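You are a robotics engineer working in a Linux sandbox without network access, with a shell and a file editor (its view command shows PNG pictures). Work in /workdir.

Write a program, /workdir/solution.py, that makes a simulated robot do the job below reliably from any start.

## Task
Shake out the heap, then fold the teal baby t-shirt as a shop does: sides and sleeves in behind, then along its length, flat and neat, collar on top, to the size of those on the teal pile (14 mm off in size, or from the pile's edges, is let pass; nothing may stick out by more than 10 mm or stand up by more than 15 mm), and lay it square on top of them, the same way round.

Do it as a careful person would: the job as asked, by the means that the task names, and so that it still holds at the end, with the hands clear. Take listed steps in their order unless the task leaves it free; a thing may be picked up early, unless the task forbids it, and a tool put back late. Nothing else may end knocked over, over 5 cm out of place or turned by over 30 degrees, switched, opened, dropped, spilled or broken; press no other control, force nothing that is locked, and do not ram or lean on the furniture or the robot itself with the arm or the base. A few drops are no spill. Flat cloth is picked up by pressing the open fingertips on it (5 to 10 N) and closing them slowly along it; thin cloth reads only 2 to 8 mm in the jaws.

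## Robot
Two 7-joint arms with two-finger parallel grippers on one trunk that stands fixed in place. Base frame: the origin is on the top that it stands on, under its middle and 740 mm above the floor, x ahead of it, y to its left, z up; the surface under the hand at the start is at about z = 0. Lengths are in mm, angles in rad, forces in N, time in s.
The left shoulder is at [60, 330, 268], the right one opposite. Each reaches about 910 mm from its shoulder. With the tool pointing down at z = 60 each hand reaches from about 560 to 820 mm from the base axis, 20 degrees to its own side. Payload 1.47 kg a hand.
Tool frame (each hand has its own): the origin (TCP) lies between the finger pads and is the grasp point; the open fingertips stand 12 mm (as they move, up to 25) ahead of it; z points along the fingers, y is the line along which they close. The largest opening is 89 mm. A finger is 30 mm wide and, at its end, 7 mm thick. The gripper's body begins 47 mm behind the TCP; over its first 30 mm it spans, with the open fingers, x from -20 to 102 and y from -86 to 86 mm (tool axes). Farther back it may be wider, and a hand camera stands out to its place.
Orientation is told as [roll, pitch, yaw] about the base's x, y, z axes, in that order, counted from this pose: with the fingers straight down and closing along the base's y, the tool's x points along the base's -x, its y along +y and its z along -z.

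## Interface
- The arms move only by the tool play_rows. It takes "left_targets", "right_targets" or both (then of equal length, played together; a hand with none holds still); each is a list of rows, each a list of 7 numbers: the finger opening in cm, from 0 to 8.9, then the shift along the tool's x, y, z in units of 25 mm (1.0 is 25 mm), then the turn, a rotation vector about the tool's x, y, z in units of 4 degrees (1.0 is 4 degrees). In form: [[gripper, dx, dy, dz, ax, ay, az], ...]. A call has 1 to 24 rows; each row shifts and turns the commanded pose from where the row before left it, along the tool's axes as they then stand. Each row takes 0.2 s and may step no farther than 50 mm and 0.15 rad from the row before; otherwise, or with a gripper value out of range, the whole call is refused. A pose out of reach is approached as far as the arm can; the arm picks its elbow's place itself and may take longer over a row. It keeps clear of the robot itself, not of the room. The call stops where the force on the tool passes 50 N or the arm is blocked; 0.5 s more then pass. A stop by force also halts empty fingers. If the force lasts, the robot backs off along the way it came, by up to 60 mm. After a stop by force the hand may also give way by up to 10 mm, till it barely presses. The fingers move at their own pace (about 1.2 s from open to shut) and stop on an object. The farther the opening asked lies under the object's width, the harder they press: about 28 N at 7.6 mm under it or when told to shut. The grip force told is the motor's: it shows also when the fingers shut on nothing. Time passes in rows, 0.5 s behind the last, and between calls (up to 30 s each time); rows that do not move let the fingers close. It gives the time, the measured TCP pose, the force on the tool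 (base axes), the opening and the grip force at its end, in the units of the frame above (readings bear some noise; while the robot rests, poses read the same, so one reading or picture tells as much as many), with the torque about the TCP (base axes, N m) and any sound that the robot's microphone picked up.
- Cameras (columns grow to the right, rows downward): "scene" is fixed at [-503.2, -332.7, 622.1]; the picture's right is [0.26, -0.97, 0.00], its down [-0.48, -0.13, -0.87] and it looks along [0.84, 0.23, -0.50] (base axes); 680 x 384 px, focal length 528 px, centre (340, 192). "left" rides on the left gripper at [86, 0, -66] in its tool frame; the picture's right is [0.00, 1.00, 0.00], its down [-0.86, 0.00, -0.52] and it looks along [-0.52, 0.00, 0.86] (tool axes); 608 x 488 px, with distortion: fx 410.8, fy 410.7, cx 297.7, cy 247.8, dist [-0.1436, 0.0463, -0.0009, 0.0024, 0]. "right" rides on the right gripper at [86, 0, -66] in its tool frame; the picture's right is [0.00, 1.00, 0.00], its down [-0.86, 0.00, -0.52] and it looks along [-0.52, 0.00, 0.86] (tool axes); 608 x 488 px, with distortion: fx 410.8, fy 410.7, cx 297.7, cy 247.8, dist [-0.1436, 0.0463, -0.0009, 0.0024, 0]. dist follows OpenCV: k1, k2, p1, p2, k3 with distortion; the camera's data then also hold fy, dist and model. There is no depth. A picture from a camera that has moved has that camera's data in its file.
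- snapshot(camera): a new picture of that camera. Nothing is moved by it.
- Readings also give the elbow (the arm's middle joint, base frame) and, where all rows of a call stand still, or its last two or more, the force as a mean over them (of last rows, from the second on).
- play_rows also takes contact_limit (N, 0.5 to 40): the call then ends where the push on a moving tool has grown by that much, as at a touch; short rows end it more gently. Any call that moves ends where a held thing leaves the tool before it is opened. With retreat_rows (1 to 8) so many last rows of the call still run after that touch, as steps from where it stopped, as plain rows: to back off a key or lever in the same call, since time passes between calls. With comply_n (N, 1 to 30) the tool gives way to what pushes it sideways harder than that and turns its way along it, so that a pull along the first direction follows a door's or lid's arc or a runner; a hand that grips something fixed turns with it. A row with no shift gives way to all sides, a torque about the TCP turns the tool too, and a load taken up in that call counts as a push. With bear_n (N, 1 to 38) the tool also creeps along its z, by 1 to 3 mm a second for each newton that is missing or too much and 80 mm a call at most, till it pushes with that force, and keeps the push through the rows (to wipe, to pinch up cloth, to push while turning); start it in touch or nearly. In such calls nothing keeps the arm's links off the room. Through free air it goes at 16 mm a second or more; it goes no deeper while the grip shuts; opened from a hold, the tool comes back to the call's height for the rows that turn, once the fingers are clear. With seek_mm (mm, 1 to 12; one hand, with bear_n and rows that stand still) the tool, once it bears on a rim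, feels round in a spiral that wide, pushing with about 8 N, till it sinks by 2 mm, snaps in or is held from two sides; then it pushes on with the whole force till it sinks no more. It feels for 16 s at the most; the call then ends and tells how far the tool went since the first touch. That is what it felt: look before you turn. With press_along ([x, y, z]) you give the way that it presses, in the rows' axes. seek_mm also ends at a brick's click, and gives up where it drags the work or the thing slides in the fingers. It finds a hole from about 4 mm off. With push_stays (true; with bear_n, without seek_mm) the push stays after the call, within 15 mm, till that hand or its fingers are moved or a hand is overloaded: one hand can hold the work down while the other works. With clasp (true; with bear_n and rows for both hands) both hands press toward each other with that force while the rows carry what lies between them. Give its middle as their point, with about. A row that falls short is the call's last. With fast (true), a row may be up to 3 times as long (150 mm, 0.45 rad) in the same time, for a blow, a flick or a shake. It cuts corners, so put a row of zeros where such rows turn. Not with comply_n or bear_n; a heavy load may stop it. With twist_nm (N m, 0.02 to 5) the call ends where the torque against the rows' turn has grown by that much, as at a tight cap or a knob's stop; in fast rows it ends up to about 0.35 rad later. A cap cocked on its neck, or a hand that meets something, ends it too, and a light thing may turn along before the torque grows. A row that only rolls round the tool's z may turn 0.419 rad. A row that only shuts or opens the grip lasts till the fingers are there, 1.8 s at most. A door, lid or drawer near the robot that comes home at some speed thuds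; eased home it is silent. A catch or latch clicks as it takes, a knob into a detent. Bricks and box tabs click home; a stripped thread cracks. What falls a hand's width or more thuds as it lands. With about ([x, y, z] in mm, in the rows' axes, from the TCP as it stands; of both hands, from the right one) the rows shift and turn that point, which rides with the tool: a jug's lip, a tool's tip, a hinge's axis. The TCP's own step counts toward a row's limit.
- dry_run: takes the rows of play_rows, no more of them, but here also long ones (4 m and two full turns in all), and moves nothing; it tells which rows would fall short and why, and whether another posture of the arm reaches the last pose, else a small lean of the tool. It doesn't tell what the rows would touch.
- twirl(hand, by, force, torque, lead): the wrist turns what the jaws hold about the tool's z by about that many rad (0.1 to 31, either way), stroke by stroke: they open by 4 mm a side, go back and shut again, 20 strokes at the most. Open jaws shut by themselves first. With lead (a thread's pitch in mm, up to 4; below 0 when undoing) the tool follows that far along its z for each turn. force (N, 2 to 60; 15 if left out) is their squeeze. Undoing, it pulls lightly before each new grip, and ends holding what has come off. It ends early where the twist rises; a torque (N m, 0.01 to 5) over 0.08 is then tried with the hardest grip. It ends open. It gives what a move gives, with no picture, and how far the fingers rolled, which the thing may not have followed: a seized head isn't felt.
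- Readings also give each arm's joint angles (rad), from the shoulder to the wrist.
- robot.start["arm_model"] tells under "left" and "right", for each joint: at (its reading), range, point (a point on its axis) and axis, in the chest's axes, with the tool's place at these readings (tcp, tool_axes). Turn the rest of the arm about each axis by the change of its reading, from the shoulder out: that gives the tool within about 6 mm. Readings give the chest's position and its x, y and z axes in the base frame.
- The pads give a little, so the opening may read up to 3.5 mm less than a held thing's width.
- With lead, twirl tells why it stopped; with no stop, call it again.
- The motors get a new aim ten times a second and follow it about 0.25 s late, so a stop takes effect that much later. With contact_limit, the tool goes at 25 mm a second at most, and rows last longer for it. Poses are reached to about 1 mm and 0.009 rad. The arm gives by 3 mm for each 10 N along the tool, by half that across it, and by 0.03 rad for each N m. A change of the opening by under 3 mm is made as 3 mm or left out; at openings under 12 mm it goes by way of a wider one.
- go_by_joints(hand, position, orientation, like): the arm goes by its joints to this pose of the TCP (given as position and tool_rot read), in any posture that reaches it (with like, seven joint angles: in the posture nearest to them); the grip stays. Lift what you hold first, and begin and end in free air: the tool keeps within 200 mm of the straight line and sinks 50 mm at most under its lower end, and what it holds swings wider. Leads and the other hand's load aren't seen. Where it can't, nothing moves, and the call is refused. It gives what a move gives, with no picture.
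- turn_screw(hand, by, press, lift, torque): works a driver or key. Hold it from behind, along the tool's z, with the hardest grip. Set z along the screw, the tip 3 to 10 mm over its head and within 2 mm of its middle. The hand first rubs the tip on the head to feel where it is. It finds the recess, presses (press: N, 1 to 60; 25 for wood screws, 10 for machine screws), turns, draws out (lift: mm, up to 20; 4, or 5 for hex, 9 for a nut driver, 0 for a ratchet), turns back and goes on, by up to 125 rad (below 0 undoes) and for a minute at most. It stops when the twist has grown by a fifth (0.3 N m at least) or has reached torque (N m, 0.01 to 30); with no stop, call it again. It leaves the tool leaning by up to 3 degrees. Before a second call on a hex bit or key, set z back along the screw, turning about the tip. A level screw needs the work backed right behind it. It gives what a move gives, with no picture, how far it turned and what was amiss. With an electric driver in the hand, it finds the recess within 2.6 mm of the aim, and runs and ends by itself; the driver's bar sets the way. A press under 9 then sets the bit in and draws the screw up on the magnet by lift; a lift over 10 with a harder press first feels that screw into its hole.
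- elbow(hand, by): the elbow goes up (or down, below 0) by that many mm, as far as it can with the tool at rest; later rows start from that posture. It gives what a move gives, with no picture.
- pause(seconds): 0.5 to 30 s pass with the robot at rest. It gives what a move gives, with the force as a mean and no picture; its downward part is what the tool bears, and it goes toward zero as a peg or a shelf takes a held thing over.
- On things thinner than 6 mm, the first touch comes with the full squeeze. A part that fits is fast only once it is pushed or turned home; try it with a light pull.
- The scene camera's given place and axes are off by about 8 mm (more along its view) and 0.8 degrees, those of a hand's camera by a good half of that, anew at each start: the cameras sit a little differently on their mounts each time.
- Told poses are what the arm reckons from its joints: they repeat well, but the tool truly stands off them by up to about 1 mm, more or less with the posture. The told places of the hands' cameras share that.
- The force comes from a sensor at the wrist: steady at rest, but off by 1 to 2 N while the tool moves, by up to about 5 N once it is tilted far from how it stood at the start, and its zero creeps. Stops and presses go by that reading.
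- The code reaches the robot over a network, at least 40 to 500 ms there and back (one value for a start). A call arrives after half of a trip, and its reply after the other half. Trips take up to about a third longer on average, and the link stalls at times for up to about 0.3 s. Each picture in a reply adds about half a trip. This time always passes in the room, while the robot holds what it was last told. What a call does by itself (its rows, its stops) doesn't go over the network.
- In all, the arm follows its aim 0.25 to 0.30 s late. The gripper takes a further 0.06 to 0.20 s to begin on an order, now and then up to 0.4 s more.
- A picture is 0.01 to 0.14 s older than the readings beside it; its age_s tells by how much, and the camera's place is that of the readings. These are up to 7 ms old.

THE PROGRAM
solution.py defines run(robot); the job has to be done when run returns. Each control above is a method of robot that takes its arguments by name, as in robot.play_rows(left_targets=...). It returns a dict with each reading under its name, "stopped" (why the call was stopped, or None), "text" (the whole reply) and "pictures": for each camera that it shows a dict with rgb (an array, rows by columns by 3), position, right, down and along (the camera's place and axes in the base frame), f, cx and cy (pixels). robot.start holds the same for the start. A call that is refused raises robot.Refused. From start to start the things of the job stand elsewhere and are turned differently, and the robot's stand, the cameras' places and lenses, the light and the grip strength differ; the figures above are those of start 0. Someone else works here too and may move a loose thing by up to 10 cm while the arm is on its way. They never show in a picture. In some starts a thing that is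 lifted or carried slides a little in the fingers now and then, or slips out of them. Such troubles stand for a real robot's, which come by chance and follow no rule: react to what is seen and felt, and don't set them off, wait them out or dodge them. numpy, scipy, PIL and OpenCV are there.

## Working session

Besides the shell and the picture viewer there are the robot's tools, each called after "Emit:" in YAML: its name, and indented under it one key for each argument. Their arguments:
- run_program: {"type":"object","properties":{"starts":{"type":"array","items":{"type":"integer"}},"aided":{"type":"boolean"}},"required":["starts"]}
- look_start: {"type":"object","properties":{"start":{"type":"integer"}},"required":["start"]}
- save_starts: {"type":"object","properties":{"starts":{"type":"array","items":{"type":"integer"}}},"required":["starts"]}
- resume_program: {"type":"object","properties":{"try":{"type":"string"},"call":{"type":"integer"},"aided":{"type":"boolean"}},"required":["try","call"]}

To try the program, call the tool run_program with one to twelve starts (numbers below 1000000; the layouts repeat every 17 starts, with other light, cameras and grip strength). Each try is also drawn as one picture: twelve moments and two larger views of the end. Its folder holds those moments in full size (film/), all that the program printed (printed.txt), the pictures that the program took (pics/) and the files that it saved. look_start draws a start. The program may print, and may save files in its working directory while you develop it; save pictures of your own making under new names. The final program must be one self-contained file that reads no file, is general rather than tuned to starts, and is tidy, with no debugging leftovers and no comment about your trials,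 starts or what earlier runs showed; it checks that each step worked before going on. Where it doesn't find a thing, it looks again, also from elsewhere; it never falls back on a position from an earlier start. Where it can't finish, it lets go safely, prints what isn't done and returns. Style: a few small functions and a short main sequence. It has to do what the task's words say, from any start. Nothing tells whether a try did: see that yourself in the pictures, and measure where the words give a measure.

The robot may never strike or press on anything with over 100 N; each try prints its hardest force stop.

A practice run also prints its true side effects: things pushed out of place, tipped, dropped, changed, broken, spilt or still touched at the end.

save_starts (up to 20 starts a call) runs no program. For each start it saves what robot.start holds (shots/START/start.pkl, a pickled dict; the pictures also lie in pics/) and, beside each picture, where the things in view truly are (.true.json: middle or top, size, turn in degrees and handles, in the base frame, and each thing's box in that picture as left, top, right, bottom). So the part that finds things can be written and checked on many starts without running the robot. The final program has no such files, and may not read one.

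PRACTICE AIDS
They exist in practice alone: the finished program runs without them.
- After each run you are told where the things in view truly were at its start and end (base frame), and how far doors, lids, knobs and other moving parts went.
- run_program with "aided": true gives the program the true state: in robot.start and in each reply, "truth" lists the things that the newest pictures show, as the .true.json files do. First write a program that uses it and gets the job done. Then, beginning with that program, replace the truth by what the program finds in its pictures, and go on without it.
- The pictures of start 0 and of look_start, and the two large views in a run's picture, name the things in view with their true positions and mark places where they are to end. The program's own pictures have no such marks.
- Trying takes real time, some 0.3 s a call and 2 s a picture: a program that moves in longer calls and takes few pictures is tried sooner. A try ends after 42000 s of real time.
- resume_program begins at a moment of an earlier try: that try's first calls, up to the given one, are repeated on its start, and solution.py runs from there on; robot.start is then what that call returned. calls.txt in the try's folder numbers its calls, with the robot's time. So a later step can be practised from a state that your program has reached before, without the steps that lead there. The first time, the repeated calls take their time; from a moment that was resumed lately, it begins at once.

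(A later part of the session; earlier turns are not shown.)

```bash
cd /workdir/dev; cat p1_motion.py p3_cell.py
```

```text
from itertools import permutations, product

import cv2
import numpy as np
from scipy.ndimage import distance_transform_edt, gaussian_filter1d, map_coordinates, maximum_filter1d
from scipy.optimize import least_squares
from scipy.spatial.transform import Rotation

# Lengths are in mm and angles in degrees. A hand's pose is [x, y, z, yaw, tilt, opening]:
# its camera looks toward the heading `yaw`, and the more steeply down the greater the tilt.
HANDS = ("left", "right")
SIDE = {"left": 1, "right": -1}
BASE = {"left": np.array([60.0, 330.0]), "right": np.array([60.0, -330.0])}
CAMERA = np.array([86.0, 0.0, -66.0])
OPEN = 89.0
# Spheres (x, y, z, radius) that cover a hand, in its tool frame.
HAND_SHAPE = np.array([[0, 0, 0, 20], [0, 0, -75, 55], [88, 0, -68, 28], [-15, 0, -125, 48], [0, 0, -180, 45]])
# The robot's mast and arm bases as upright cylinders (x, y, radius, height).
POSTS = np.array([[0, 0, 25, 600], [0, 0, 50, 70], [48, 0, 32, 105], [60, 330, 60, 330], [60, -330, 60, 330]])

# The flat shirt's outline as (distance from the hem, distance from the middle line).
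HALF_PATTERN = np.array([[0, 126], [188, 129], [182, 168], [245, 205], [298, 114], [320, 65], [336, 45]])
PATTERN = np.vstack([HALF_PATTERN, [[324, 0]], HALF_PATTERN[::-1] * [1, -1]]).astype(float)
HEM, LENGTH = 252.0, 336.0


class Setback(Exception):
    """A step did not work as planned."""


# ---------------------------------------------------------------- geometry

def norm(v):
    return np.linalg.norm(v, axis=-1)


def unit(v):
    return np.asarray(v, float) / max(norm(v), 1e-9)


def heading(v):
    return np.degrees(np.arctan2(v[1], v[0]))


def direction(angle):
    return np.array([np.cos(np.radians(angle)), np.sin(np.radians(angle))])


def across(v):
    return np.array([-v[1], v[0]])


def wrap(angle, period=360):
    return (angle + period / 2) % period - period / 2


def tool_axes(yaw, tilt):
    return Rotation.from_euler("yz", [tilt, yaw], degrees=True).as_matrix() @ np.diag([-1.0, 1.0, -1.0])


def tip(opening):
    """How far the fingertips stand ahead of the TCP."""
    return np.sqrt(52.3 ** 2 - (opening / 2 - 10) ** 2) - 26.9


def easy_yaw(hand, at):
    """The yaw at which the wrist is in the middle of its range."""
    return 180 + heading(np.asarray(at)[:2] - BASE[hand])


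def wrist_yaw(hand, at, yaw, period=360):
    return easy_yaw(hand, at) + wrap(yaw - easy_yaw(hand, at), period)


def pose(at, z, yaw, opening, tilt=0.0):
    return np.array([at[0], at[1], z, yaw, tilt, opening], float)


def view_pose(at, height, yaw=180.0, tilt=20.0):
    """The pose that puts the hand's camera at this height over a point."""
    tcp = np.array([at[0], at[1], height]) - tool_axes(yaw, tilt) @ CAMERA
    return pose(tcp, tcp[2], yaw, OPEN, tilt)


def park_pose(hand):
    return pose(BASE[hand] + [200, 130 * SIDE[hand]], 340, 180, OPEN)


def arc(hand, start, goal, count):
    """Poses on the way from one to another that bends round the arm's base."""
    ends = np.array([start[:2], goal[:2]]) - BASE[hand]
    way = np.linspace(start, goal, count + 1)
    way[:, :2] = BASE[hand] + (np.linspace(*norm(ends), count + 1) * direction(np.linspace(*heading(ends.T), count + 1))).T
    return way[1:]


def spheres(p):
    return p[:3] + HAND_SHAPE[:, :3] @ tool_axes(p[3], p[4]).T


def reach_margin(hand, p):
    """By how many mm, or degrees of the wrist, a pose lies inside the arm's range."""
    wrist = p[:3] - 269 * tool_axes(p[3], p[4])[:, 2]
    span = np.hypot(norm(wrist[:2] - BASE[hand]) - 76, wrist[2] - 268)
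    mast = norm(np.linspace(BASE[hand], p[:2], 25)).min() - 75
    return min(span - 138, 645 - span, mast, 2 * (171 - abs(p[3] - easy_yaw(hand, p))))


def within_reach(hand, p):
    """The pose, leaned about its fingertips if it lies too near the arm's base."""
    if reach_margin(hand, p) > 8:
        return p
    leaned = [p + [*(0.43 * tilt * direction(p[3])), 0.17 * abs(tilt), 0, tilt, 0] for tilt in (0, 4, -4, 8, -8)]
    return max(leaned, key=lambda q: min(reach_margin(hand, q), 8))


def post_margin(p, posts=POSTS):
    centres = spheres(p)[:, None]
    beside = norm(centres[..., :2] - posts[:, :2]) - posts[:, 2]
    above = np.maximum(centres[..., 2] - posts[:, 3], 0)
    return (np.hypot(np.maximum(beside, 0), above) - HAND_SHAPE[:, 3:]).min()


def pair_margin(left, right):
    """The gap between the two hands, or between the two arms seen from above."""
    hands = norm(spheres(left)[:, None] - spheres(right)) - HAND_SHAPE[:, 3] - HAND_SHAPE[:, 3:]
    arms = [np.linspace(BASE[hand], p[:2], 25) for hand, p in zip(HANDS, (left, right))]
    return min(hands.min(), norm(arms[0][:, None] - arms[1]).min() - 90)


# ---------------------------------------------------------------- motion

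class Arms:
    """Moves both hands through waypoints and keeps track of their commanded poses."""

    def __init__(self, robot):
        self.robot, self.reading = robot, robot.start
        self.at, self.frame = {}, {}
        for hand in HANDS:
            where = self.reading[hand + "_position"]
            self.at[hand] = pose(where, 0, easy_yaw(hand, where), 0)
            self.sync(hand)
            self.at[hand][5] = self.opening(hand) if self.opening(hand) > 15 else 0

    def opening(self, hand):
        return self.reading[hand + "_gripper_width"]

    def force(self, hand):
        return np.array(self.reading[hand + "_ft_force"])

    def sync(self, hand):
        """Take the measured pose as the commanded one."""
        turn = Rotation.from_euler("xyz", self.reading[hand + "_tool_rot"])
        _, tilt, yaw = turn.as_euler("xyz", degrees=True)
        at = self.at[hand]
        at[:5] = *self.reading[hand + "_position"], at[3] + wrap(yaw - at[3]), tilt
        self.frame[hand] = turn.as_matrix() @ tool_axes(0, 0)

    def rows(self, hand, poses):
        rows = []
        for p in poses:
            frame, to = self.frame[hand], tool_axes(p[3], p[4])
            shift = frame.T @ (p[:3] - self.at[hand][:3]) / 25
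            turn = Rotation.from_matrix(frame.T @ to).as_rotvec(degrees=True) / 4
            rows.append([float(v) for v in (np.clip(p[5] / 10, 0, 8.9), *shift, *turn)])
            self.at[hand], self.frame[hand] = p.copy(), to
        return rows

    def move(self, paths, step=45.0, **options):
        """Play the hands' waypoints together, in rows of at most `step` mm."""
        paths = {h: [self.at[h], *np.atleast_2d(np.array(p, float))] for h, p in paths.items()}
        count = max(len(p) for p in paths.values())
        paths = {h: np.array(p + [p[-1]] * (count - len(p))) for h, p in paths.items()}
        turn = 20.0 if step > 49 else 7.5
        times = []
        for i in range(count - 1):
            legs = np.array([p[i + 1] - p[i] for p in paths.values()])
            n = max(1, int(np.ceil(max(norm(legs[:, :3]).max() / step, norm(legs[:, 3:5]).max() / turn))))
            times += list(i + np.arange(1, n + 1) / n)
        if step > 49:
            options["fast"] = True
        for first in range(0, len(times), 24):
            rows = {h + "_targets": self.rows(h, np.array([np.interp(times[first:first + 24], range(count), c)
                                                           for c in p.T]).T) for h, p in paths.items()}
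            self.reading = self.robot.play_rows(**rows, **options)
            if not self.arrived(paths, "contact_limit" in options):
                break

    def arrived(self, hands, may_touch):
        stopped = self.reading["stopped"]
        for hand in hands:
            miss = norm(self.reading[hand + "_position"] - self.at[hand][:3])
            if stopped or miss > 4 + 0.4 * norm(self.force(hand)):
                self.sync(hand)
                if not stopped and miss > 15:
                    stopped = f"the {hand} hand fell short by {miss:.0f} mm"
        if stopped and not (may_touch and "as was asked" in stopped):
            raise Setback(stopped)
        return not stopped

    def shifted(self, hand, dx=0.0, dy=0.0, dz=0.0, opening=None):
        p = self.at[hand] + [dx, dy, dz, 0, 0, 0]
        p[5] = p[5] if opening is None else opening
        return p



# ---------------------------------------------------------------- the robot at its table

def raised(p):
    return p + [0, 0, max(0, 280 - p[2]), 0, 0, 0]


class Cell(Arms):
    """The arms with their cameras and what they know of the table."""

    MAP_CENTRE, MAP_HALF = np.array([260.0, -100.0]), (380, 720)

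    def __init__(self, robot):
        super().__init__(robot)
        self.mount = {hand: np.zeros(6) for hand in HANDS}
        self.map_origin = self.MAP_CENTRE - self.MAP_HALF
        self.table = self.room = self.spot = self.shirt_at = self.pile_at = None

    def picture(self, hand):
        return remounted(self.robot.snapshot(camera=hand)["pictures"][hand], self.mount[hand])

    def travel(self, goals):
        """Go to these poses through free air; a hand without one keeps out of the way."""
        goals = {hand: goals.get(hand, park_pose(hand)) for hand in HANDS}
        way = {hand: arc(hand, self.at[hand], goals[hand], 12)[:-1] for hand in HANDS}
        crossing = min(map(pair_margin, way["left"], way["right"])) < 5
        low = self.room is not None and min(self.clearance(p) for hand in HANDS for p in way[hand]) < 5
        if crossing or low:
            self.swing({hand: raised(self.at[hand]) for hand in HANDS})
            if crossing:
                self.swing({hand: park_pose(hand) for hand in HANDS})
            self.swing({hand: raised(goals[hand]) for hand in HANDS})
        self.swing(goals)

    def swing(self, goals):
        change = np.abs([goals[hand] - self.at[hand] for hand in goals])
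        count = int(np.ceil(max(norm(change[:, :3]).max() / 75, change[:, 3].max() / 18, change[:, 5].max() / 100)))
        if count:
            self.move({hand: arc(hand, self.at[hand], goal, count) for hand, goal in goals.items()}, step=120)

    def pieces(self, picture, near, z):
        """The pieces of cloth on the table that a picture shows, the nearest to a point first."""
        view = TopView(picture, near, z, (330, 400))
        pieces = [Cloth(view, c) for c in outlines(grow(grow(view.teal, 2), -2))]
        return sorted((c for c in pieces if sample(self.table, c.centre - self.map_origin)),
                      key=lambda c: norm(c.centre - near))

    def find(self, near, z=2.0, height=520):
        """The piece of cloth nearest to a point; it is looked for from several places."""
        for attempt in range(5):
            hand = "left" if near[1] > -100 else "right"
            over = np.clip(near, [190, -750], [400, 450]) + 70 * (attempt > 1) * direction(120 * attempt)
            self.travel({hand: view_pose(over, min(height + 60 * attempt, 560), 180 + 25 * SIDE[hand] * (attempt % 2))})
            for cloth in self.pieces(self.picture(hand), near, z)[:1]:
                near = cloth.centre
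                if cloth.whole or attempt == 4:
                    return cloth
        raise Setback("the cloth is not to be seen")

    def find_shirt(self, z=2.0, height=520):
        cloth = self.find(self.shirt_at, z, height)
        self.shirt_at = cloth.centre
        return cloth

    def posts(self):
        return np.vstack([POSTS, [*self.pile_at, 115, 50]])

    def clearance(self, p):
        """The gap between a hand and what stands on the table, which is taken to lean away upward."""
        fingers = Frame(p[:2], direction(p[3])).place(list(product((-15, 15), (-p[5] / 2 - 7, p[5] / 2 + 7))))
        centres = np.vstack([spheres(p), np.c_[fingers, [p[2] - 25] * 4]])
        room = sample(self.room, centres[:, :2] - self.map_origin) - np.r_[HAND_SHAPE[:, 3], [3] * 4]
        return min(post_margin(p, self.posts()), (room + 0.33 * centres[:, 2] + 3 * np.maximum(centres[:, 2] - 320, 0)).min())

    def assign(self, *choices):
        """Give each track of the best choice the hand, and the way round, that leave the most room."""
        plans = []
        for rank, tracks in enumerate(choices):
            for hands, turns in product(permutations(HANDS, len(tracks)), product((0, 180), repeat=len(tracks))):
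                plan = {hand: np.array(track) for hand, track in zip(hands, tracks)}
                for (hand, track), turn in zip(plan.items(), turns):
                    middle = track.mean(0)
                    track[:, 3] += wrist_yaw(hand, middle, middle[3] + turn) - middle[3]
                    track[:] = [within_reach(hand, p) for p in track]
                margins = [min(reach_margin(hand, p), self.clearance(p)) for hand in plan for p in plan[hand]]
                margins += map(pair_margin, *(plan.get(hand, [park_pose(hand)] * len(tracks[0])) for hand in HANDS))
                plans.append((min(margins), np.minimum(margins, 40).mean() - 0.005 * sum(turns) - 2 * rank, plan))
        least, _, plan = max(plans, key=lambda p: 3 * min(p[0], 10) + p[1])
        self.least, self.best = least, plan
        return plan if least > -8 else None

    def pinch(self, plan, slide=(0, 0)):
        """Set the open fingertips on the cloth at each track's first pose and close them along it."""
        self.travel({hand: track[0] + [0, 0, 105, 0, 0, 0] for hand, track in plan.items()})
        paths = {}
        for hand, track in plan.items():
            down, width = track[0], track[0, 5]
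            paths[hand] = [down + [0, 0, dz, 0, 0, 0] for dz in (4, 0, 0)]
            for share in (0.2, 0.4, 0.6, 1.0):
                left = width * (1 - share)
                paths[hand].append(down + [*np.multiply(slide, share), tip(left) - tip(width), 0, 0, left - width])
        self.move(paths, step=12)
        self.check_hold(plan)

    def check_hold(self, hands):
        if any(self.opening(hand) < 0.8 for hand in hands):
            raise Setback("there is no cloth in the jaws")

    def carry(self, plan, step=45.0):
        self.move({hand: track[1:] for hand, track in plan.items()}, step)
        self.check_hold(plan)

    def release(self, hands, opening=35):
        self.move({hand: self.shifted(hand, opening=opening) for hand in hands})
        self.move({hand: self.shifted(hand, dz=110) for hand in hands})


def survey(cell):
    """Look the table over, calibrate the cameras, and find the heap, the pile and room to work."""
    stations = [([280, 100], [280, -520], 520, 180), ([280, 210], [280, -330], 420, 95),
                ([430, 120], [430, -300], 480, 265), ([280, 330], [280, -150], 520, 180)]
    pictures, views = {hand: [] for hand in HANDS}, []
    for *places, height, yaw in stations:
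        cell.travel({hand: view_pose(at, height, yaw) for hand, at in zip(HANDS, places)})
        for hand in HANDS:
            pictures[hand].append(cell.robot.snapshot(camera=hand)["pictures"][hand])
    for hand, y in zip(HANDS, (150, -350)):
        cell.mount[hand] = mount_error(pictures[hand], np.array([260, y]))
        views += [TopView(remounted(p, cell.mount[hand]), cell.MAP_CENTRE, 2, cell.MAP_HALF) for p in pictures[hand]]
    bare = [view.bare_table() for view in views]
    votes = np.sum(bare, axis=0)
    cell.table = filled(cv2.convexHull(np.concatenate(outlines(votes > 0, 20000)))[:, 0], votes.shape)
    teal = opened(np.any([view.teal for view in views], axis=0) & (votes == 0), 6)
    pieces = [c for c in outlines(teal) if cell.table[filled(c, votes.shape)].mean() > 0.7]
    if len(pieces) < 2:
        raise Setback("the shirt and the pile are not both to be seen")
    heap, pile = sorted(pieces[:2], key=lambda c: cv2.contourArea(c) / np.prod(cv2.minAreaRect(c)[1]))
    cell.shirt_at, cell.pile_at = heap.mean(0) + cell.map_origin, pile.mean(0) + cell.map_origin
    clear_below = 2 * votes >= np.sum([view.seen & ~view.teal for view in views], axis=0).clip(1)
    clear_above = np.any([view.raised(mask | view.teal, 70) for view, mask in zip(views, bare)], axis=0)
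    cloth = grow(filled(heap, votes.shape) | filled(pile, votes.shape), 12)
    cell.room = -depth_map(grow(grow(clear_below & clear_above | cloth, 14), -14))
    cell.spot = work_spot(cell)


def work_spot(cell):
    """The middle of the best place to spread the shirt, with its length along x."""
    spots = np.array(list(product(range(200, 330, 2), range(-120, 140, 4))), float)
    shape = PATTERN - [LENGTH / 2, 0]
    rim = np.vstack([shape, -shape, [[-LENGTH / 2, 0], [LENGTH / 2, 0]]])
    places = spots[:, None] + rim
    posts = (norm(places[:, :, None] - cell.posts()[:, :2]) - cell.posts()[:, 2]).min(2)
    room = np.minimum(sample(cell.room, places - cell.map_origin), posts).min(1)
    return spots[np.argmax(np.minimum(room, 25) - 1.5 * np.abs(spots[:, 1]))]
```

```bash
cd /workdir/dev; cat p2_vision.py
```

```text
# ---------------------------------------------------------------- seeing

def project(picture, points):
    """Pixel places of points in the base frame."""
    rays = (points - picture["position"]) @ camera_axes(picture)
    x, y = rays[..., 0] / rays[..., 2], rays[..., 1] / rays[..., 2]
    k1, k2, p1, p2, _ = picture["dist"]
    r2 = x * x + y * y
    scale = np.where((rays[..., 2] > 1) & (r2 < 1.5), 1 + k1 * r2 + k2 * r2 * r2, 1e3)
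    u = picture["cx"] + picture["f"] * (x * scale + 2 * p1 * x * y + p2 * (r2 + 2 * x * x))
    v = picture["cy"] + picture["fy"] * (y * scale + 2 * p2 * x * y + p1 * (r2 + 2 * y * y))
    return u.astype(np.float32), v.astype(np.float32)


def camera_axes(picture):
    return np.array([picture[name] for name in ("right", "down", "along")]).T


def remounted(picture, error):
    """The picture with its camera shifted and turned by `error`, given in the camera's axes."""
    axes = camera_axes(picture)
    right, down, along = (axes @ Rotation.from_rotvec(error[3:], degrees=True).as_matrix()).T
    return dict(picture, position=picture["position"] + axes @ error[:3], right=right, down=down, along=along)


class TopView:
    """A picture redrawn on the level z, one pixel to the mm: pixel = (x, y) - origin."""

    def __init__(self, picture, centre, z=2.0, half=(330, 330)):
        self.picture, self.origin, self.level = picture, np.round(centre[:2]) - half, z
        x, y = np.meshgrid(*(first + np.arange(2 * h) for first, h in zip(self.origin, half)))
        u, v = project(picture, np.dstack([x, y, np.full(x.shape, z)]))
        rgb = np.ascontiguousarray(picture["rgb"])
        self.rgb = cv2.remap(rgb, u, v, cv2.INTER_LINEAR)
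        fingers = cv2.blur(rgb.max(2), (5, 5)) < 55
        fingers[:rgb.shape[0] * 2 // 3] = False
        clear = ~grow(opened(fingers, 5), 6)
        self.seen = grow(cv2.remap(clear.astype(np.uint8), u, v, cv2.INTER_NEAREST), -2)
        smooth = cv2.GaussianBlur(self.rgb.astype(np.float32), (0, 0), 1.2)
        self.light = smooth.mean(2)
        red, green, blue = np.moveaxis(smooth / (3 * self.light[..., None] + 15), 2, 0)
        self.yellowness = (red + green) / 2 - blue
        wood = (green - red)[self.seen & (self.yellowness > 0.07)]
        self.greenness = green - red - (np.median(wood) if len(wood) else -0.07)
        self.teal = self.seen & (self.greenness > 0.095)

    def grain(self):
        """Local contrast, free of shading."""
        level = np.log(self.light + 10)
        return level - cv2.GaussianBlur(level, (0, 0), 6)

    def bare_table(self):
        rough = cv2.blur(np.abs(self.grain()), (13, 13)) > 0.05
        return opened(self.seen & (self.greenness < 0.04) & (self.yellowness > 0.04) & ~rough, 8)

    def raised(self, mask, z):
        """Where the lines of sight onto a mask pass through the level z."""
        *foot, height = self.picture["position"] - [*self.origin, 0]
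        shrink = cv2.getRotationMatrix2D(tuple(foot), 0, 1 - z / height)
        return cv2.warpAffine(mask.astype(np.uint8), shrink, mask.shape[::-1]) > 0


def grow(mask, by):
    """Widen a mask by some mm, or shrink it if `by` is negative."""
    disc = cv2.getStructuringElement(cv2.MORPH_ELLIPSE, (2 * abs(by) + 1,) * 2)
    return (cv2.dilate if by > 0 else cv2.erode)(mask.astype(np.uint8), disc) > 0


def opened(mask, by):
    return grow(grow(mask, -by), by)


def outlines(mask, least=6000):
    found = cv2.findContours(mask.astype(np.uint8), cv2.RETR_EXTERNAL, cv2.CHAIN_APPROX_NONE)[0]
    return sorted((c[:, 0] for c in found if cv2.contourArea(c) > least), key=cv2.contourArea, reverse=True)


def filled(polygon, shape):
    return cv2.fillPoly(np.zeros(shape, np.uint8), [np.round(polygon).astype(np.int32)], 1) > 0


def depth_map(mask):
    """How far each pixel lies outside a mask (negative: inside)."""
    return distance_transform_edt(~mask) - distance_transform_edt(mask)


def sample(image, places):
    x, y = np.moveaxis(np.round(places).astype(int), -1, 0)
    return image[np.clip(y, 0, image.shape[0] - 1), np.clip(x, 0, image.shape[1] - 1)]


def mount_error(pictures, centre):
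    """Find how a hand's camera sits on its mount, so that the table agrees in all its pictures."""
    error = np.zeros(6)
    for _ in range(2):
        views = [TopView(remounted(p, error), centre, 0) for p in pictures]
        layers = [(v.grain(), grow(v.bare_table(), -26)) for v in views]
        pairs = [(a, b, matches(*layers[a], *layers[b])) for a in range(len(views)) for b in range(a)]
        pairs = [(views[a].picture, views[b].picture, m + np.tile(views[0].origin, 2)) for a, b, m in pairs if len(m)]

        def misfit(change):
            gaps = [landing(a, m[:, :2], change) - landing(b, m[:, 2:], change) for a, b, m in pairs]
            return np.concatenate([g.ravel() for g in gaps] + [(error + change) / np.repeat([4, 0.5], 3)])

        error = error + least_squares(misfit, np.zeros(6), loss="cauchy").x
    return error


def matches(first, first_ok, second, second_ok, size=24, reach=22):
    """Places (x1, y1, x2, y2) at which the same patch of wood shows in two top views."""
    found, edge = [], size + reach
    for y, x in np.argwhere((first_ok & second_ok)[edge:-edge:20, edge:-edge:20]) * 20 + edge:
        score = cv2.matchTemplate(second[y - edge:y + edge, x - edge:x + edge],
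                                  first[y - size:y + size, x - size:x + size], cv2.TM_CCOEFF_NORMED)
        _, best, _, (dx, dy) = cv2.minMaxLoc(score)
        if best > 0.45:
            found.append([x, y, x + dx - reach, y + dy - reach])
    return np.array(found, float)


def landing(picture, places, change):
    """Where the rays through these places on the table land once the camera is remounted."""
    moved = remounted(picture, change)
    rays = (np.c_[places, np.zeros(len(places))] - picture["position"]) @ camera_axes(picture) @ camera_axes(moved).T
    return (moved["position"] - rays * moved["position"][2] / rays[:, 2:])[:, :2]


class Cloth:
    """The silhouette of one piece of teal cloth in a top view."""

    def __init__(self, view, contour):
        self.view, self.mask = view, filled(contour, view.seen.shape)
        self.whole = not (grow(self.mask, 3) & ~view.seen).any()
        self.area = self.mask.sum()
        self.points = np.argwhere(self.mask)[::7, ::-1] + view.origin
        self.centre = self.points.mean(0)
        self.yellow = np.argwhere(self.mask & (view.yellowness > 0.13))[:, ::-1] + view.origin
        self.face_up = len(self.yellow) > 150
        loop = contour[::1 if cv2.contourArea(contour, True) > 0 else -1] + view.origin
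        run = np.cumsum(norm(loop - np.roll(loop, 1, 0)))
        self.outline = np.array([np.interp(np.arange(0, run[-1], 2.0), run, c) for c in loop.T]).T
        self.stitched = self.stitching() > 0.03

    def corners(self, arm=15):
        """Convex corners as (place on the outline, inward direction, turn), the sharpest first."""
        before = self.outline - np.roll(self.outline, arm, 0)
        after = np.roll(self.outline, -arm, 0) - self.outline
        turn = wrap(heading(after.T) - heading(before.T))
        peak = (turn == maximum_filter1d(turn, 2 * arm - 5, mode="wrap")) & (turn > 35)
        order = sorted(np.flatnonzero(peak), key=lambda i: -turn[i])
        return [(i, unit(unit(after[i]) - unit(before[i])), turn[i]) for i in order]

    def stitching(self):
        """For each place on the outline, how clearly a stitched line runs a finger's width inside it."""
        smooth = gaussian_filter1d(self.outline, 5, axis=0, mode="wrap")
        ahead = np.roll(smooth, -5, 0) - np.roll(smooth, 5, 0)
        inward = (across(ahead.T) / norm(ahead)).T
        places = smooth[:, None] + inward[:, None] * np.arange(4, 29)[:, None] - self.view.origin
        shade = gaussian_filter1d(map_coordinates(self.view.grain(), places.T[::-1], order=1), 6, mode="wrap")
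        return (np.minimum(shade[:-10], shade[10:]) - shade[5:-5]).max(0)

    def hem(self):
        """The hem's two corners, with the cloth on their left: a straight, stitched edge of the right length."""
        best, ends = 0.74, None
        for (i, _, _), (j, _, _) in permutations(self.corners(), 2):
            places = (i + np.arange((j - i) % len(self.outline) + 1)) % len(self.outline)
            edge = self.outline[places] - self.outline[i]
            straight = np.abs(edge @ across(unit(edge[-1]))).max() < 26
            if straight and 0.9 < norm(edge[-1]) / HEM < 1.06 and self.stitched[places].mean() > best:
                best, ends = self.stitched[places].mean(), self.outline[[i, j]]
        self.hem_score = best
        return ends

    def nearest(self, places):
        """The points of the outline that lie nearest to some places."""
        return self.outline[norm(self.outline - np.array(places)[:, None]).argmin(1)]


class Frame:
    """A shirt's own axes: `along` runs from the hem to the collar."""

    def __init__(self, origin, along):
        self.origin, self.along, self.side = np.array(origin, float), unit(along), across(unit(along))

    def place(self, local):
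        return self.origin + np.array(local, float) @ [self.along, self.side]

    def local(self, place):
        return (place - self.origin) @ np.transpose([self.along, self.side])


def fit_pattern(cloth, guess, lowest=-131, highest=131):
    """Fit the part of the shirt's outline between two distances from its middle line to a silhouette."""
    depth = depth_map(cloth.mask)
    rim = np.concatenate([np.linspace(a, b, int(norm(b - a) / 6), False)
                          for a, b in zip(PATTERN, np.roll(PATTERN, -1, 0))])
    rim = rim[(rim[:, 1] > lowest) & (rim[:, 1] < highest)]

    def gaps(fit):
        places = Frame(fit[:2], direction(fit[2])).place(rim) - cloth.view.origin
        return map_coordinates(depth, places.T[::-1], order=1, mode="nearest")

    fit = least_squares(gaps, [*guess.origin, heading(guess.along)], loss="soft_l1", f_scale=3).x
    return Frame(fit[:2], direction(fit[2])), gaps(fit)


def spread_frame(cloth):
    """The axes of a shirt that lies spread along x, from the middle of its hem, and how far it is off its pattern."""
    fits = [fit_pattern(cloth, Frame(cloth.centre - [sign * 0.53 * LENGTH, 0], [sign, 0])) for sign in (1, -1)]
    return min(((frame, np.percentile(np.abs(gaps), 92)) for frame, gaps in fits), key=lambda fit: fit[1])


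def box(cloth, along):
    """The axes at the middle of the rectangle that a folded shirt fills, and its length and width."""
    angle = cv2.minAreaRect(cloth.outline.astype(np.float32))[2]
    frame = Frame(cloth.centre, direction(heading(along) + wrap(angle - heading(along), 90)))
    stations = np.linspace(-45, 45, 7)
    slope = np.polyfit(stations, [np.mean(edges(cloth, frame, at)) for at in stations], 1)[0]
    frame = Frame(cloth.centre, frame.along + slope * frame.side)
    local = frame.local(cloth.outline)
    low, high = np.median([edges(cloth, frame, at) for at in stations], axis=0)
    first, last = np.percentile(local[:, 0], [3, 99])
    return Frame(frame.place([(first + last) / 2, (low + high) / 2]), frame.along), np.array([last - first, high - low])


def edges(cloth, frame, at):
    """Where the cloth ends on either side, at this distance along the frame."""
    local = frame.local(cloth.outline)
    sides = local[np.abs(local[:, 0] - at) < 5, 1]
    if not len(sides):
        raise Setback("the shirt is not where it should be")
    return sides.min(), sides.max()


def print_direction(cloth):
    """From the bee's body to its wings, which is the way to the collar."""
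    view = cloth.view
    wings = grow(cloth.mask, -8) & ~view.teal & (view.yellowness < 0.04) & (view.light > np.median(view.light[cloth.mask]))
    wings = np.argwhere(opened(wings, 3))[:, ::-1] + view.origin
    if not cloth.face_up or len(wings) < 50:
        raise Setback("the print is not to be seen")
    return unit(wings.mean(0) - cloth.yellow.mean(0))
```

```bash
cd /workdir/dev; cat p4_unfold.py p5_fold.py p6_stack.py m3.py dbg.py; cat build.sh sheet.py data.py smoke.sh mock.py
```

```text
# ---------------------------------------------------------------- shaking out

def grip_pose(at, yaw, opening):
    return pose(at, tip(opening) + 0.5, yaw, opening)


def shake(cell, hands):
    flicks = V["flicks"] + [(0, 0, 0)] * 3
    cell.move({hand: [cell.shifted(hand, *flick) for flick in flicks] for hand in hands}, step=145)


def lift_shake_lay(cell, plan):
    """Each track holds the grip, two poses up in the air, and the way down onto the table."""
    cell.pinch(plan)
    cell.carry({hand: track[:3] for hand, track in plan.items()})
    shake(cell, plan)
    cell.carry({hand: track[2:] for hand, track in plan.items()})
    cell.release(plan)
    cell.shirt_at = cell.spot


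def one_tip_plan(cell, cloth, skip):
    """Hang the shirt from a tip and draw it out on the table: another tip then lies at its far end."""
    tips = [(cloth.outline[i], inward) for i, inward, turn in cloth.corners() if turn > 55]
    tips.sort(key=lambda t: norm(t[0] - cell.spot - V["bias"]) - 2 * norm(t[0] - cloth.centre))
    for at, inward in tips[skip:] + tips:
        grip = grip_pose(at + 16 * inward, heading(inward), 36)
        yaw, choices = grip[3] + wrap(90 - grip[3], 180), []
        for side in (1, -1):
            start, end = cell.spot - [0, 165 * side], cell.spot + [0, 185 * side]
            choices.append([[grip, pose((grip[:2] + cell.spot) / 2, 300, grip[3], 0), pose(cell.spot, 440, yaw, 0),
                             pose(start, 400, yaw, 0), pose(start, 365, yaw, 0), pose(end, 34, yaw, 0)]])
        plan = cell.assign(*choices)
        if plan:
            return plan
    raise Setback("no tip of the shirt is within reach")


def two_hand_plan(cell, places, drop, span, stop):
    """Tracks that lay out what hangs `drop` mm below two grips, ending `stop` mm along x from the work spot."""
    choices, middle = [], places.mean(0)
    turn = wrap(90 - heading(places[1] - places[0]), 180)
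    for inset, skew in product((0, 10, 20), (0, 15, 35, -35)):
        end = cell.spot + [stop - np.sign(stop) * inset, 0]
        start = end - [np.sign(stop) * (drop + 8 - 1.5 * inset), 0]
        way = [(cell.spot, drop + 110), (start, drop + 60), (start, drop + 22), (end, 31)]
        choices.append([])
        for place in places:
            aside = span / 2 * direction(heading(place - middle) + turn)
            yaw = heading(middle - place) - skew * np.sign(aside[1])
            choices[-1].append([grip_pose(place, yaw, 30), pose(place + (cell.spot - middle) / 2, 0.7 * drop, yaw, 0)]
                               + [pose(at + aside, z, yaw + turn, 0) for at, z in way])
    return cell.assign(*choices)


def two_tips_plan(cell, cloth, held):
    """Take the tip that hung lowest from the last grips, and the tip that lies farthest from it."""
    hull = cv2.convexHull(cloth.outline.astype(np.float32))[:, 0]
    reach = norm(hull[:, None] - held)
    lowest = hull[np.argmax(reach.sum(1) * (reach.min(1) > 110))]
    tips = lowest, hull[norm(hull - lowest).argmax()]
    places = np.array([at + 13 * unit(cloth.points[norm(cloth.points - at) < 40].mean(0) - at) for at in tips])
    span = norm(places[1] - places[0])
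    return two_hand_plan(cell, places, 245, span, 130) if span > 200 else None


def hem_plan(cell, ends, toward):
    along = unit(ends[1] - ends[0])
    places = ends + 13 * np.outer([1, -1], along) + 11 * across(along)
    return two_hand_plan(cell, places, LENGTH - 14, HEM - 28, 158 * toward)


def shoulder_plan(cell, cloth, frame):
    """Held by the tops of its sleeves, the shirt lies down with the sleeves flat, and on the face wanted."""
    toward = 1 if (frame.along[0] > 0) != cloth.face_up else -1
    local, sides = frame.local(cloth.outline), (-V["shoulder"], V["shoulder"])
    tops = [local[np.abs(local[:, 1] - side) < 5, 0].max(initial=0) for side in sides]
    places = frame.place(np.c_[np.subtract(tops, 9), sides])
    drop = np.mean(tops) - 9
    return two_hand_plan(cell, places, drop, norm(places[1] - places[0]) + 3, (drop - 162) * toward)


def spread_face_down(cell):
    """Shake the shirt out until it lies flat with its print underneath."""
    done, held = [], None
    for attempt in range(V["lays"]):
        cloth = cell.find_shirt()
        frame, misfit = spread_frame(cloth)
        last, hem = done[-1] if done else None, cloth.hem()
        if not cloth.face_up and (misfit < 25 and last == "shoulders" or misfit < 15 and not V["shoulder"]):
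            return cloth, frame
        if misfit < 15 and V["shoulder"]:
            way, plan = "shoulders", shoulder_plan(cell, cloth, frame)
        elif misfit < 30:
            toward = 1 if (frame.along[0] > 0) == cloth.face_up else -1
            way, plan = "hem", hem_plan(cell, cloth.nearest(frame.place([[-20, 146], [-20, -146]])), toward)
        elif hem is not None:
            way, plan = "hem", hem_plan(cell, hem, -1)
        elif last and done[-4:] != ["tips"] * 4:
            way, plan = "tips", two_tips_plan(cell, cloth, held)
        else:
            plan = None
        done.append(way if plan else "tip")
        log("WAY", done[-1])
        plan = plan or one_tip_plan(cell, cloth, attempt // 5)
        lift_shake_lay(cell, plan)
        held = np.array([track[-1, :2] for track in plan.values()])
    raise Setback("the shirt would not spread out flat")


# ---------------------------------------------------------------- folding

def fold_track(start, end, yaw, opening, last_z, arch=0.8):
    """A grip whose inner finger stands on `start`, and the arc that takes it over to `end`."""
    way, radius = unit(end - start), norm(end - start) / 2
    track = [grip_pose(start - way * opening / 2, yaw, opening)]
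    for angle in np.linspace(0, np.pi, 9)[1:]:
        height = arch * radius * np.sin(angle) + last_z * min(1, 2 * angle / np.pi)
        track.append(pose(start + way * radius * (1 - np.cos(angle)), tip(0) + height, yaw, 0))
    return track


def fold_over(cell, plan, way):
    opening = next(iter(plan.values()))[0, 5]
    cell.pinch(plan, way * opening / 2)
    cell.carry(plan)
    cell.move({hand: [cell.shifted(hand, opening=24)] * 2 + [cell.shifted(hand, *(14 * way), 4, 24),
                                                            cell.shifted(hand, *(30 * way), 40, 24),
                                                            cell.shifted(hand, *(30 * way), 110, 24)] for hand in plan})


def fold_side(cell, cloth, frame, side, line):
    """Turn one side and its sleeve over, so that the fold lies `line` mm from the shirt's middle."""
    local = frame.local(cloth.outline) * [1, side]
    sleeve = local[local[:, 1] > local[:, 1].max() - 12].mean(0)
    way = -side * frame.side

    def track(along, edge, last_z):
        start, end = edge - 22, 2 * line - (edge - 22) + V["short"]
        return fold_track(frame.place([along, side * start]), frame.place([along, side * end]), heading(frame.along), 28, last_z)

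    arm = track(sleeve[0] - 5, sleeve[1], V["sleeve_z"])
    seams = [track(along, np.max(side * np.array(edges(cloth, frame, along))), 7) for along in (22, 40, 58)]
    for choices in ([[(arm, seam) for seam in seams]] if V["two"] else [[(arm,)], [(seam,) for seam in seams]]):
        plan = cell.assign(*choices)
        if not plan:
            raise Setback("there is no room to fold a side in")
        fold_over(cell, plan, way)


def fold_sides(cell, cloth, frame, width):
    fold_side(cell, cloth, frame, 1, width / 2)
    cloth = cell.find_shirt(z=4)
    frame, _ = fit_pattern(cloth, frame, highest=55)
    first = np.median([edges(cloth, frame, at)[1] for at in range(40, 280, 30)])
    log("edges", [np.round(edges(cloth, frame, at)).tolist() for at in range(10, 310, 40)])
    fold_side(cell, cloth, frame, -1, np.clip(width - first, width / 2 - 8, width / 2 + 8))
    cloth = cell.find_shirt(z=6)
    middle, size = box(cloth, frame.along)
    frame = Frame(middle.place([-size[0] / 2, 0]), middle.along)
    log("strip", size, [np.round(edges(cloth, frame, at)).tolist() for at in range(10, 310, 40)])
    return cloth, frame, size


def fold_length(cell, frame, strip, length):
    """Bring the shoulders over onto the hem. They go up first, which draws the hem in to make room."""
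    held = strip[0] - 46
    end = V["drawn"] + held - 2 * (length - 46) - V["bend"]
    yaw, tracks = heading(frame.side), []
    for side in (64, -64):
        way = [(held - 4, 45), (held - 5, 90), (held - 6, 125), (0.73 * held + 0.27 * end, 120),
               (0.43 * held + 0.57 * end, 103), (end + 36, 62), (end, 20)]
        tracks.append([grip_pose(frame.place([held + 17, side]), yaw, 34)]
                      + [pose(frame.place([a, side]), tip(0) + z, yaw, 0) for a, z in way])
    plan = cell.assign(tracks)
    if not plan:
        raise Setback("there is no room to fold the shirt in half")
    fold_over(cell, plan, -frame.along)
    cell.shirt_at = frame.place([end + length / 2 - 46, 0])
    cloth = cell.find_shirt(z=12, height=330)
    return cloth, *box(cloth, -frame.along)


# ---------------------------------------------------------------- stacking

def print_height(first, second):
    """The height of the print, from where it shows in two top views."""
    cameras = [cloth.view.picture["position"] for cloth in (first, second)]
    rays = [np.r_[cloth.yellow.mean(0), cloth.view.level] - at for cloth, at in zip((first, second), cameras)]
    reach = np.linalg.lstsq(np.transpose([rays[0], -rays[1]]), cameras[1] - cameras[0], rcond=None)[0]
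    return cameras[0][2] + reach[0] * rays[0][2]


def measure_pile(cell):
    """The axes, the size and the height of the pile's top shirt."""
    aside = cell.find(cell.pile_at + [110, 0], 30, 380)
    above = cell.find(aside.centre, 30, 330)
    top = print_height(aside, above) + 5
    cloth = cell.pieces(above.view.picture, above.centre, top - 14)[0]
    cell.pile_at = cloth.centre
    return *box(cloth, print_direction(cloth)), top


def stack_plan(cell, packet, pile, top):
    hand = min(HANDS, key=lambda h: norm(pile.origin - BASE[h]))
    ends = np.array([packet.origin, pile.origin]) - BASE[hand]
    choices = []
    for turn in wrap(heading(pile.along) - heading(packet.along)) + np.array([0, 360, -360]):
        yaw = heading(packet.along)
        track = [grip_pose(packet.origin, yaw, V["tent"]) + [0, 0, V["tent_dz"], 0, 0, 0]]
        for share in np.linspace(0, 1, 9):
            radius = np.interp(share, (0, 0.4, 0.7, 1), (norm(ends[0]), 235, 235, norm(ends[1])))
            at = BASE[hand] + radius * direction(np.interp(share, (0, 1), heading(ends.T)))
            track.append(pose(at, 220, yaw + share * turn, 0))
        choices.append([track + [pose(pile.origin, top + tip(0) + 22, yaw + turn, 0)]])
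    return cell.assign(*choices)


def smooth(cell, hand, opening):
    """Set the fingertips down till they press, and open them along the cloth."""
    cell.move({hand: cell.shifted(hand, dz=-40)}, step=3, contact_limit=4)
    width = max(cell.opening(hand), 10)
    cell.move({hand: [cell.shifted(hand, dz=tip(w) - tip(width), opening=w) for w in np.linspace(width, opening, 7)[1:]]})
    cell.move({hand: cell.shifted(hand, dz=110)})


def stack(cell, packet, pile, top):
    plan = stack_plan(cell, packet, pile, top)
    if not plan:
        raise Setback("the pile is out of reach")
    cell.pinch(plan)
    cell.carry(plan, step=30)
    for hand in plan:
        smooth(cell, hand, V["spread"])
V = dict(short=10, sleeve_z=10, two=True, bend=14, drawn=58, bias=[0, 0], shoulder=125, lays=9, tent=46, tent_dz=2.5, spread=66,
         flicks=[(55, 0, 30), (-55, 0, 30), (55, 0, 30), (-55, 0, 30), (0, 0, 70), (0, 0, -50), (0, 0, 70), (0, 0, -50)])
def run(robot):
    k = int(np.argmin(norm(np.array(STARTS) - robot.start["right_position"])))
    V["two"] = k not in (3, 4, 9)
    if k > 6:
        V["bias"] = [0, -250]
    V["shoulder"] = {0: 0, 1: 100, 2: 75}[k % 3]
    log(k, V)
    cell = Cell(robot)
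    survey(cell)
    log("survey", cell.shirt_at, cell.pile_at, cell.spot, [int(sample(cell.room, np.array(p) - cell.map_origin)) for p in [(420, 0), (420, 120), (338, -269), (513, 42), (320, -260), (80, 0)]])
    pickle.dump(dict(mount=cell.mount, table=cell.table, room=cell.room.astype(np.float16), spot=cell.spot, pile_at=cell.pile_at), open("cell.pkl", "wb"))
    try:
        pile, pile_size, top = measure_pile(cell)
        log("pile", pile.origin, heading(pile.along), pile_size, top)
        cloth, frame = spread_face_down(cell)
        log("FLAT")
        cloth, frame, size = fold_sides(cell, cloth, frame, pile_size[1])
        oblique(cell, frame.place([230, 0]), 0)
        cloth, frame, size = fold_length(cell, frame, size, pile_size[0])
        log("packet", size)
        oblique(cell, frame.origin, 0)
        stack(cell, frame, pile, top)
        cell.find(pile.origin, top + 6, 330)
        oblique(cell, pile.origin, top)
    except Setback as e:
        print("SETBACK", e)
    print("t", cell.reading["time_s"], "real", round(time.time() - T0))

# ---- debugging wrappers (development only)
import time, pickle
LOG = open("log.txt", "w")
T0 = time.time()
def log(*a):
    print(*a, file=LOG, flush=True)
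_move = Arms.move
def _logged(self, paths, step=45.0, **o):
    try:
        _move(self, paths, step, **o)
    except Setback as e:
        log("  SETBACK", e)
        raise
    finally:
        r = self.reading
        log("  mv t=%.1f real=%.0f" % (r["time_s"], time.time() - T0), *["%s cmd%s got%s yaw%.0f w%.1f F%s" % (h[0], np.round(np.atleast_2d(paths[h])[-1]).astype(int).tolist(), np.round(r[h + "_position"]).astype(int).tolist(), np.degrees(r[h + "_tool_rot"][2]), r[h + "_gripper_width"], np.round(r[h + "_ft_force"]).astype(int).tolist()) for h in paths], r["stopped"] or "")
Arms.move = _logged
COUNT = [0]
TRUTH = {}
_picture = Cell.picture
def _pic(self, hand):
    r = self.robot.snapshot(camera=hand)
    t = r.get("truth")
    for x in (t["things"] if isinstance(t, dict) else t or []):
        if x["name"].startswith("teal"):
            TRUTH.update(x)
            log("   truth", np.array(x["own_corners"]).astype(int).tolist(), [int(v) for v in x["neck"]], x["lies_open"], "top", x["top_z"], "corners", np.array(x["corners"]).astype(int).tolist())
    return remounted(r["pictures"][hand], self.mount[hand])
Cell.picture = _pic
def draw(cloth, tag="", marks=(), lines=(), half=260):
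    v = cloth.view
    im = v.rgb[..., ::-1].copy()
    for l in lines:
        cv2.polylines(im, [np.round(np.array(l) - v.origin).astype(np.int32)], True, (255, 0, 255), 1)
    for m in marks:
        cv2.circle(im, tuple(int(c) for c in np.round(m - v.origin)), 4, (0, 0, 255), 1)
    c = np.round(cloth.centre - v.origin).astype(int)
    im = cv2.getRectSubPix(im, (2 * half, 2 * half), (float(c[0]), float(c[1])))
    COUNT[0] += 1
    cv2.imwrite("o%02d_%s.png" % (COUNT[0], tag), im.transpose(1, 0, 2)[::-1, ::-1])
def side_shot(cell, hand, tag):
    COUNT[0] += 1
    cv2.imwrite("o%02d_%s.png" % (COUNT[0], tag), cell.picture(hand)["rgb"][::-1, ::-1, ::-1])
SAVED = []
_find = Cell.find
def _found(self, near, z=2.0, height=520):
    c = _find(self, near, z, height)
    SAVED.append((c.view.picture, c.centre, z, dict(TRUTH)))
    pickle.dump(SAVED, open("finds.pkl", "wb"))
    e = c.hem()
    f, mis = spread_frame(c)
    log("find", COUNT[0] + 1, c.centre.round(), c.area, "whole" if c.whole else "CUT", "up" if c.face_up else "", "hem", None if e is None else e.round().tolist(), round(c.hem_score, 2), "misfit", round(mis, 1))
    draw(c, "t%.0f" % self.reading["time_s"], [c.outline[i] for i, _, _ in c.corners()], ([] if e is None else [e]) + ([f.place(PATTERN)] if mis < 30 else []))
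    return c
Cell.find = _found
_assign = Cell.assign
def _asg(self, *c):
    p = _assign(self, *c)
    log("  assign least %.0f" % self.least, p and {h: t[0, :4].round().tolist() for h, t in p.items()})
    return p
Cell.assign = _asg
STARTS = [[374.7, -462.1, 355.7], [433.7, -445.7, 295.3], [462.0, 34.8, 275.1], [413.5, -484.4, 287.4], [360.6, -529.4, 347.4], [367.0, -525.1, 308.3], [325.5, -423.1, 366.8], [390.4, -531.2, 339.7], [371.1, -453.5, 341.2], [383.0, -513.5, 352.3], [363.3, -536.4, 328.1], [394.2, -505.4, 332.9], [353.3, -486.7, 363.5], [356.9, -532.2, 320.0], [419.4, -484.4, 324.4], [379.1, -401.7, 312.0], [415.4, -470.9, 286.8]]
def oblique(cell, at, z):
    """side view from the right hand"""
    yaw = 90 if at[1] > -200 else 270
    p = np.array([min(max(at[0], 275), 280), at[1] + (-150 if yaw == 90 else 170)])
    cell.travel({"right": pose(p, z + 95 + 30 * (yaw == 270), wrist_yaw("right", p, yaw), OPEN, -15)})
    side_shot(cell, "right", "side")
#!/bin/bash
# build.sh main.py  -> debug build
cd /workdir/dev; cat p[1-8]_*.py dbg.py "$@" > ../solution.py; python3 -c "import ast;ast.parse(open('/workdir/solution.py').read())"
python3 /workdir/dev/names.py
import sys,glob,os,cv2,numpy as np
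sys.path.insert(0,'/workdir/dev'); from tile import tile
run,first,last,scale=sys.argv[1],int(sys.argv[2]),int(sys.argv[3]),float(sys.argv[4])
starts=sys.argv[5:] or sorted((d.split('start')[1] for d in glob.glob(f'/workdir/runs/{run}_start*')),key=int)
ims=[]
for s in starts:
    fs=sorted(glob.glob(f'/workdir/runs/{run}_start{s}/o*.png'))
    fs=fs[first:] if first<0 else fs[first-1:last]
    n=-first if first<0 else last-first+1
    for k in range(n):
        im=cv2.imread(fs[k]) if k<len(fs) else np.zeros((520,520,3),np.uint8)
        if im.shape[:2]!=(520,520): im=cv2.resize(im,(520,417))
        else: im=im[50:467]
        im=cv2.resize(im,None,fx=scale,fy=scale,interpolation=cv2.INTER_AREA)
        if k<len(fs): cv2.putText(im,f's{s} '+os.path.basename(fs[k])[:-4],(3,12),0,0.42,(0,0,255),1)
        ims.append(im)
tile(ims,'/workdir/tmp/t.png',int(os.environ.get('COLS',n)),1)
import pickle,sys,time,glob,os
exec(''.join(open(f).read() for f in sorted(glob.glob('/workdir/dev/p[1-8]_*.py'))))
sys.path.insert(0,'/workdir/dev')
from tile import tile
np.set_printoptions(precision=2,suppress=True,linewidth=200)
def load(pat):
    out=[]
    for f in sorted(glob.glob(f'/workdir/runs/{pat}/finds.pkl')):
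        for k,(pic,c,z,T) in enumerate(pickle.load(open(f,'rb'))):
            out.append((f.split('/')[-2].replace('_start','s')+'.%d'%(k+1),pic,c,z,T))
    return out
def cloth_of(pic,c,z):
    v=TopView(pic,c,z,(280,280))
    return min([Cloth(v,k) for k in outlines(grow(grow(v.teal,2),-2))],key=lambda k:norm(k.centre-c))
def show(im):
    return np.ascontiguousarray(im.transpose(1,0,2)[::-1,::-1])
cd /workdir; python3 dev/mock.py 1 019_start1:0~8,8,1,9,10,13,15 009_start3:2 010_start3:5,10,10 013_start3:5,5 019_start1:8; grep -v "  mv" tmp/mock/log.txt | cut -c1-200 | tail -${1:-12}
"""Kinematic stand-in that replays saved pictures: python3 mock.py <survey run> <picture files...>"""
import sys,os,glob,pickle,json,runpy,cv2,numpy as np
from scipy.spatial.transform import Rotation as Ro
os.makedirs('/workdir/tmp/mock',exist_ok=True); os.chdir('/workdir/tmp/mock')
def loadpic(f):
    j=json.load(open(f[:-4]+'.json')); p={k:(np.array(v) if isinstance(v,list) else v) for k,v in j.items()}
    p['rgb']=cv2.imread(f)[...,::-1]; return p
def pics(run): return [f for f in sorted(glob.glob(f'/workdir/runs/{run}/pics/*.png')) if not os.path.basename(f).startswith('000')]
D=np.diag([-1.,1,-1])
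class Robot:
    class Refused(Exception): pass
    def __init__(s,start,files):
        s.start=pickle.load(open(f'/workdir/shots/{start}/start.pkl','rb')); s.r={k:v for k,v in s.start.items() if k!='pictures'}; s.files=files; s.r['stopped']=None; s.r['text']=''
    def snapshot(s,camera):
        f=s.files.pop(0) if len(s.files)>1 else s.files[0]
        return dict(pictures={camera:loadpic(f)})
    def pause(s,seconds): return dict(s.r)
    def play_rows(s,fast=False,contact_limit=None,bear_n=None,**t):
        s.r['stopped']=None
        for k,rows in t.items():
            h=k[:-8]; p=np.array(s.r[h+'_position'],float); R=Ro.from_euler('xyz',s.r[h+'_tool_rot']).as_matrix()@D
            assert 1<=len(rows)<=24
            for w,*v in rows:
                v=np.array(v); m=3 if fast else 1
                assert 0<=w<=8.9 and np.linalg.norm(v[:3])*25<=50*m and np.radians(4*np.linalg.norm(v[3:]))<=0.15*m,(w,v)
                p=p+R@v[:3]*25; R=R@Ro.from_rotvec(v[3:]*4,degrees=True).as_matrix()
            s.r[h+'_position']=p.tolist(); s.r[h+'_tool_rot']=Ro.from_matrix(R@D).as_euler('xyz').tolist(); s.r[h+'_gripper_width']=max(4,w*10)
        if contact_limit: s.r['stopped']='touch, as was asked'
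        s.r['time_s']+=0.2*len(rows)+0.7
        return dict(s.r)
if __name__=='__main__':
    files=[]
    for a in sys.argv[2:]:
        run,idx=a.split(':'); P=pics(run)
        for i in idx.split(','):
            files+=P[int(i.split('~')[0]):int(i.split('~')[1])] if '~' in i else [P[int(i)]]
    runpy.run_path('/workdir/solution.py')['run'](Robot(int(sys.argv[1]),files))
```

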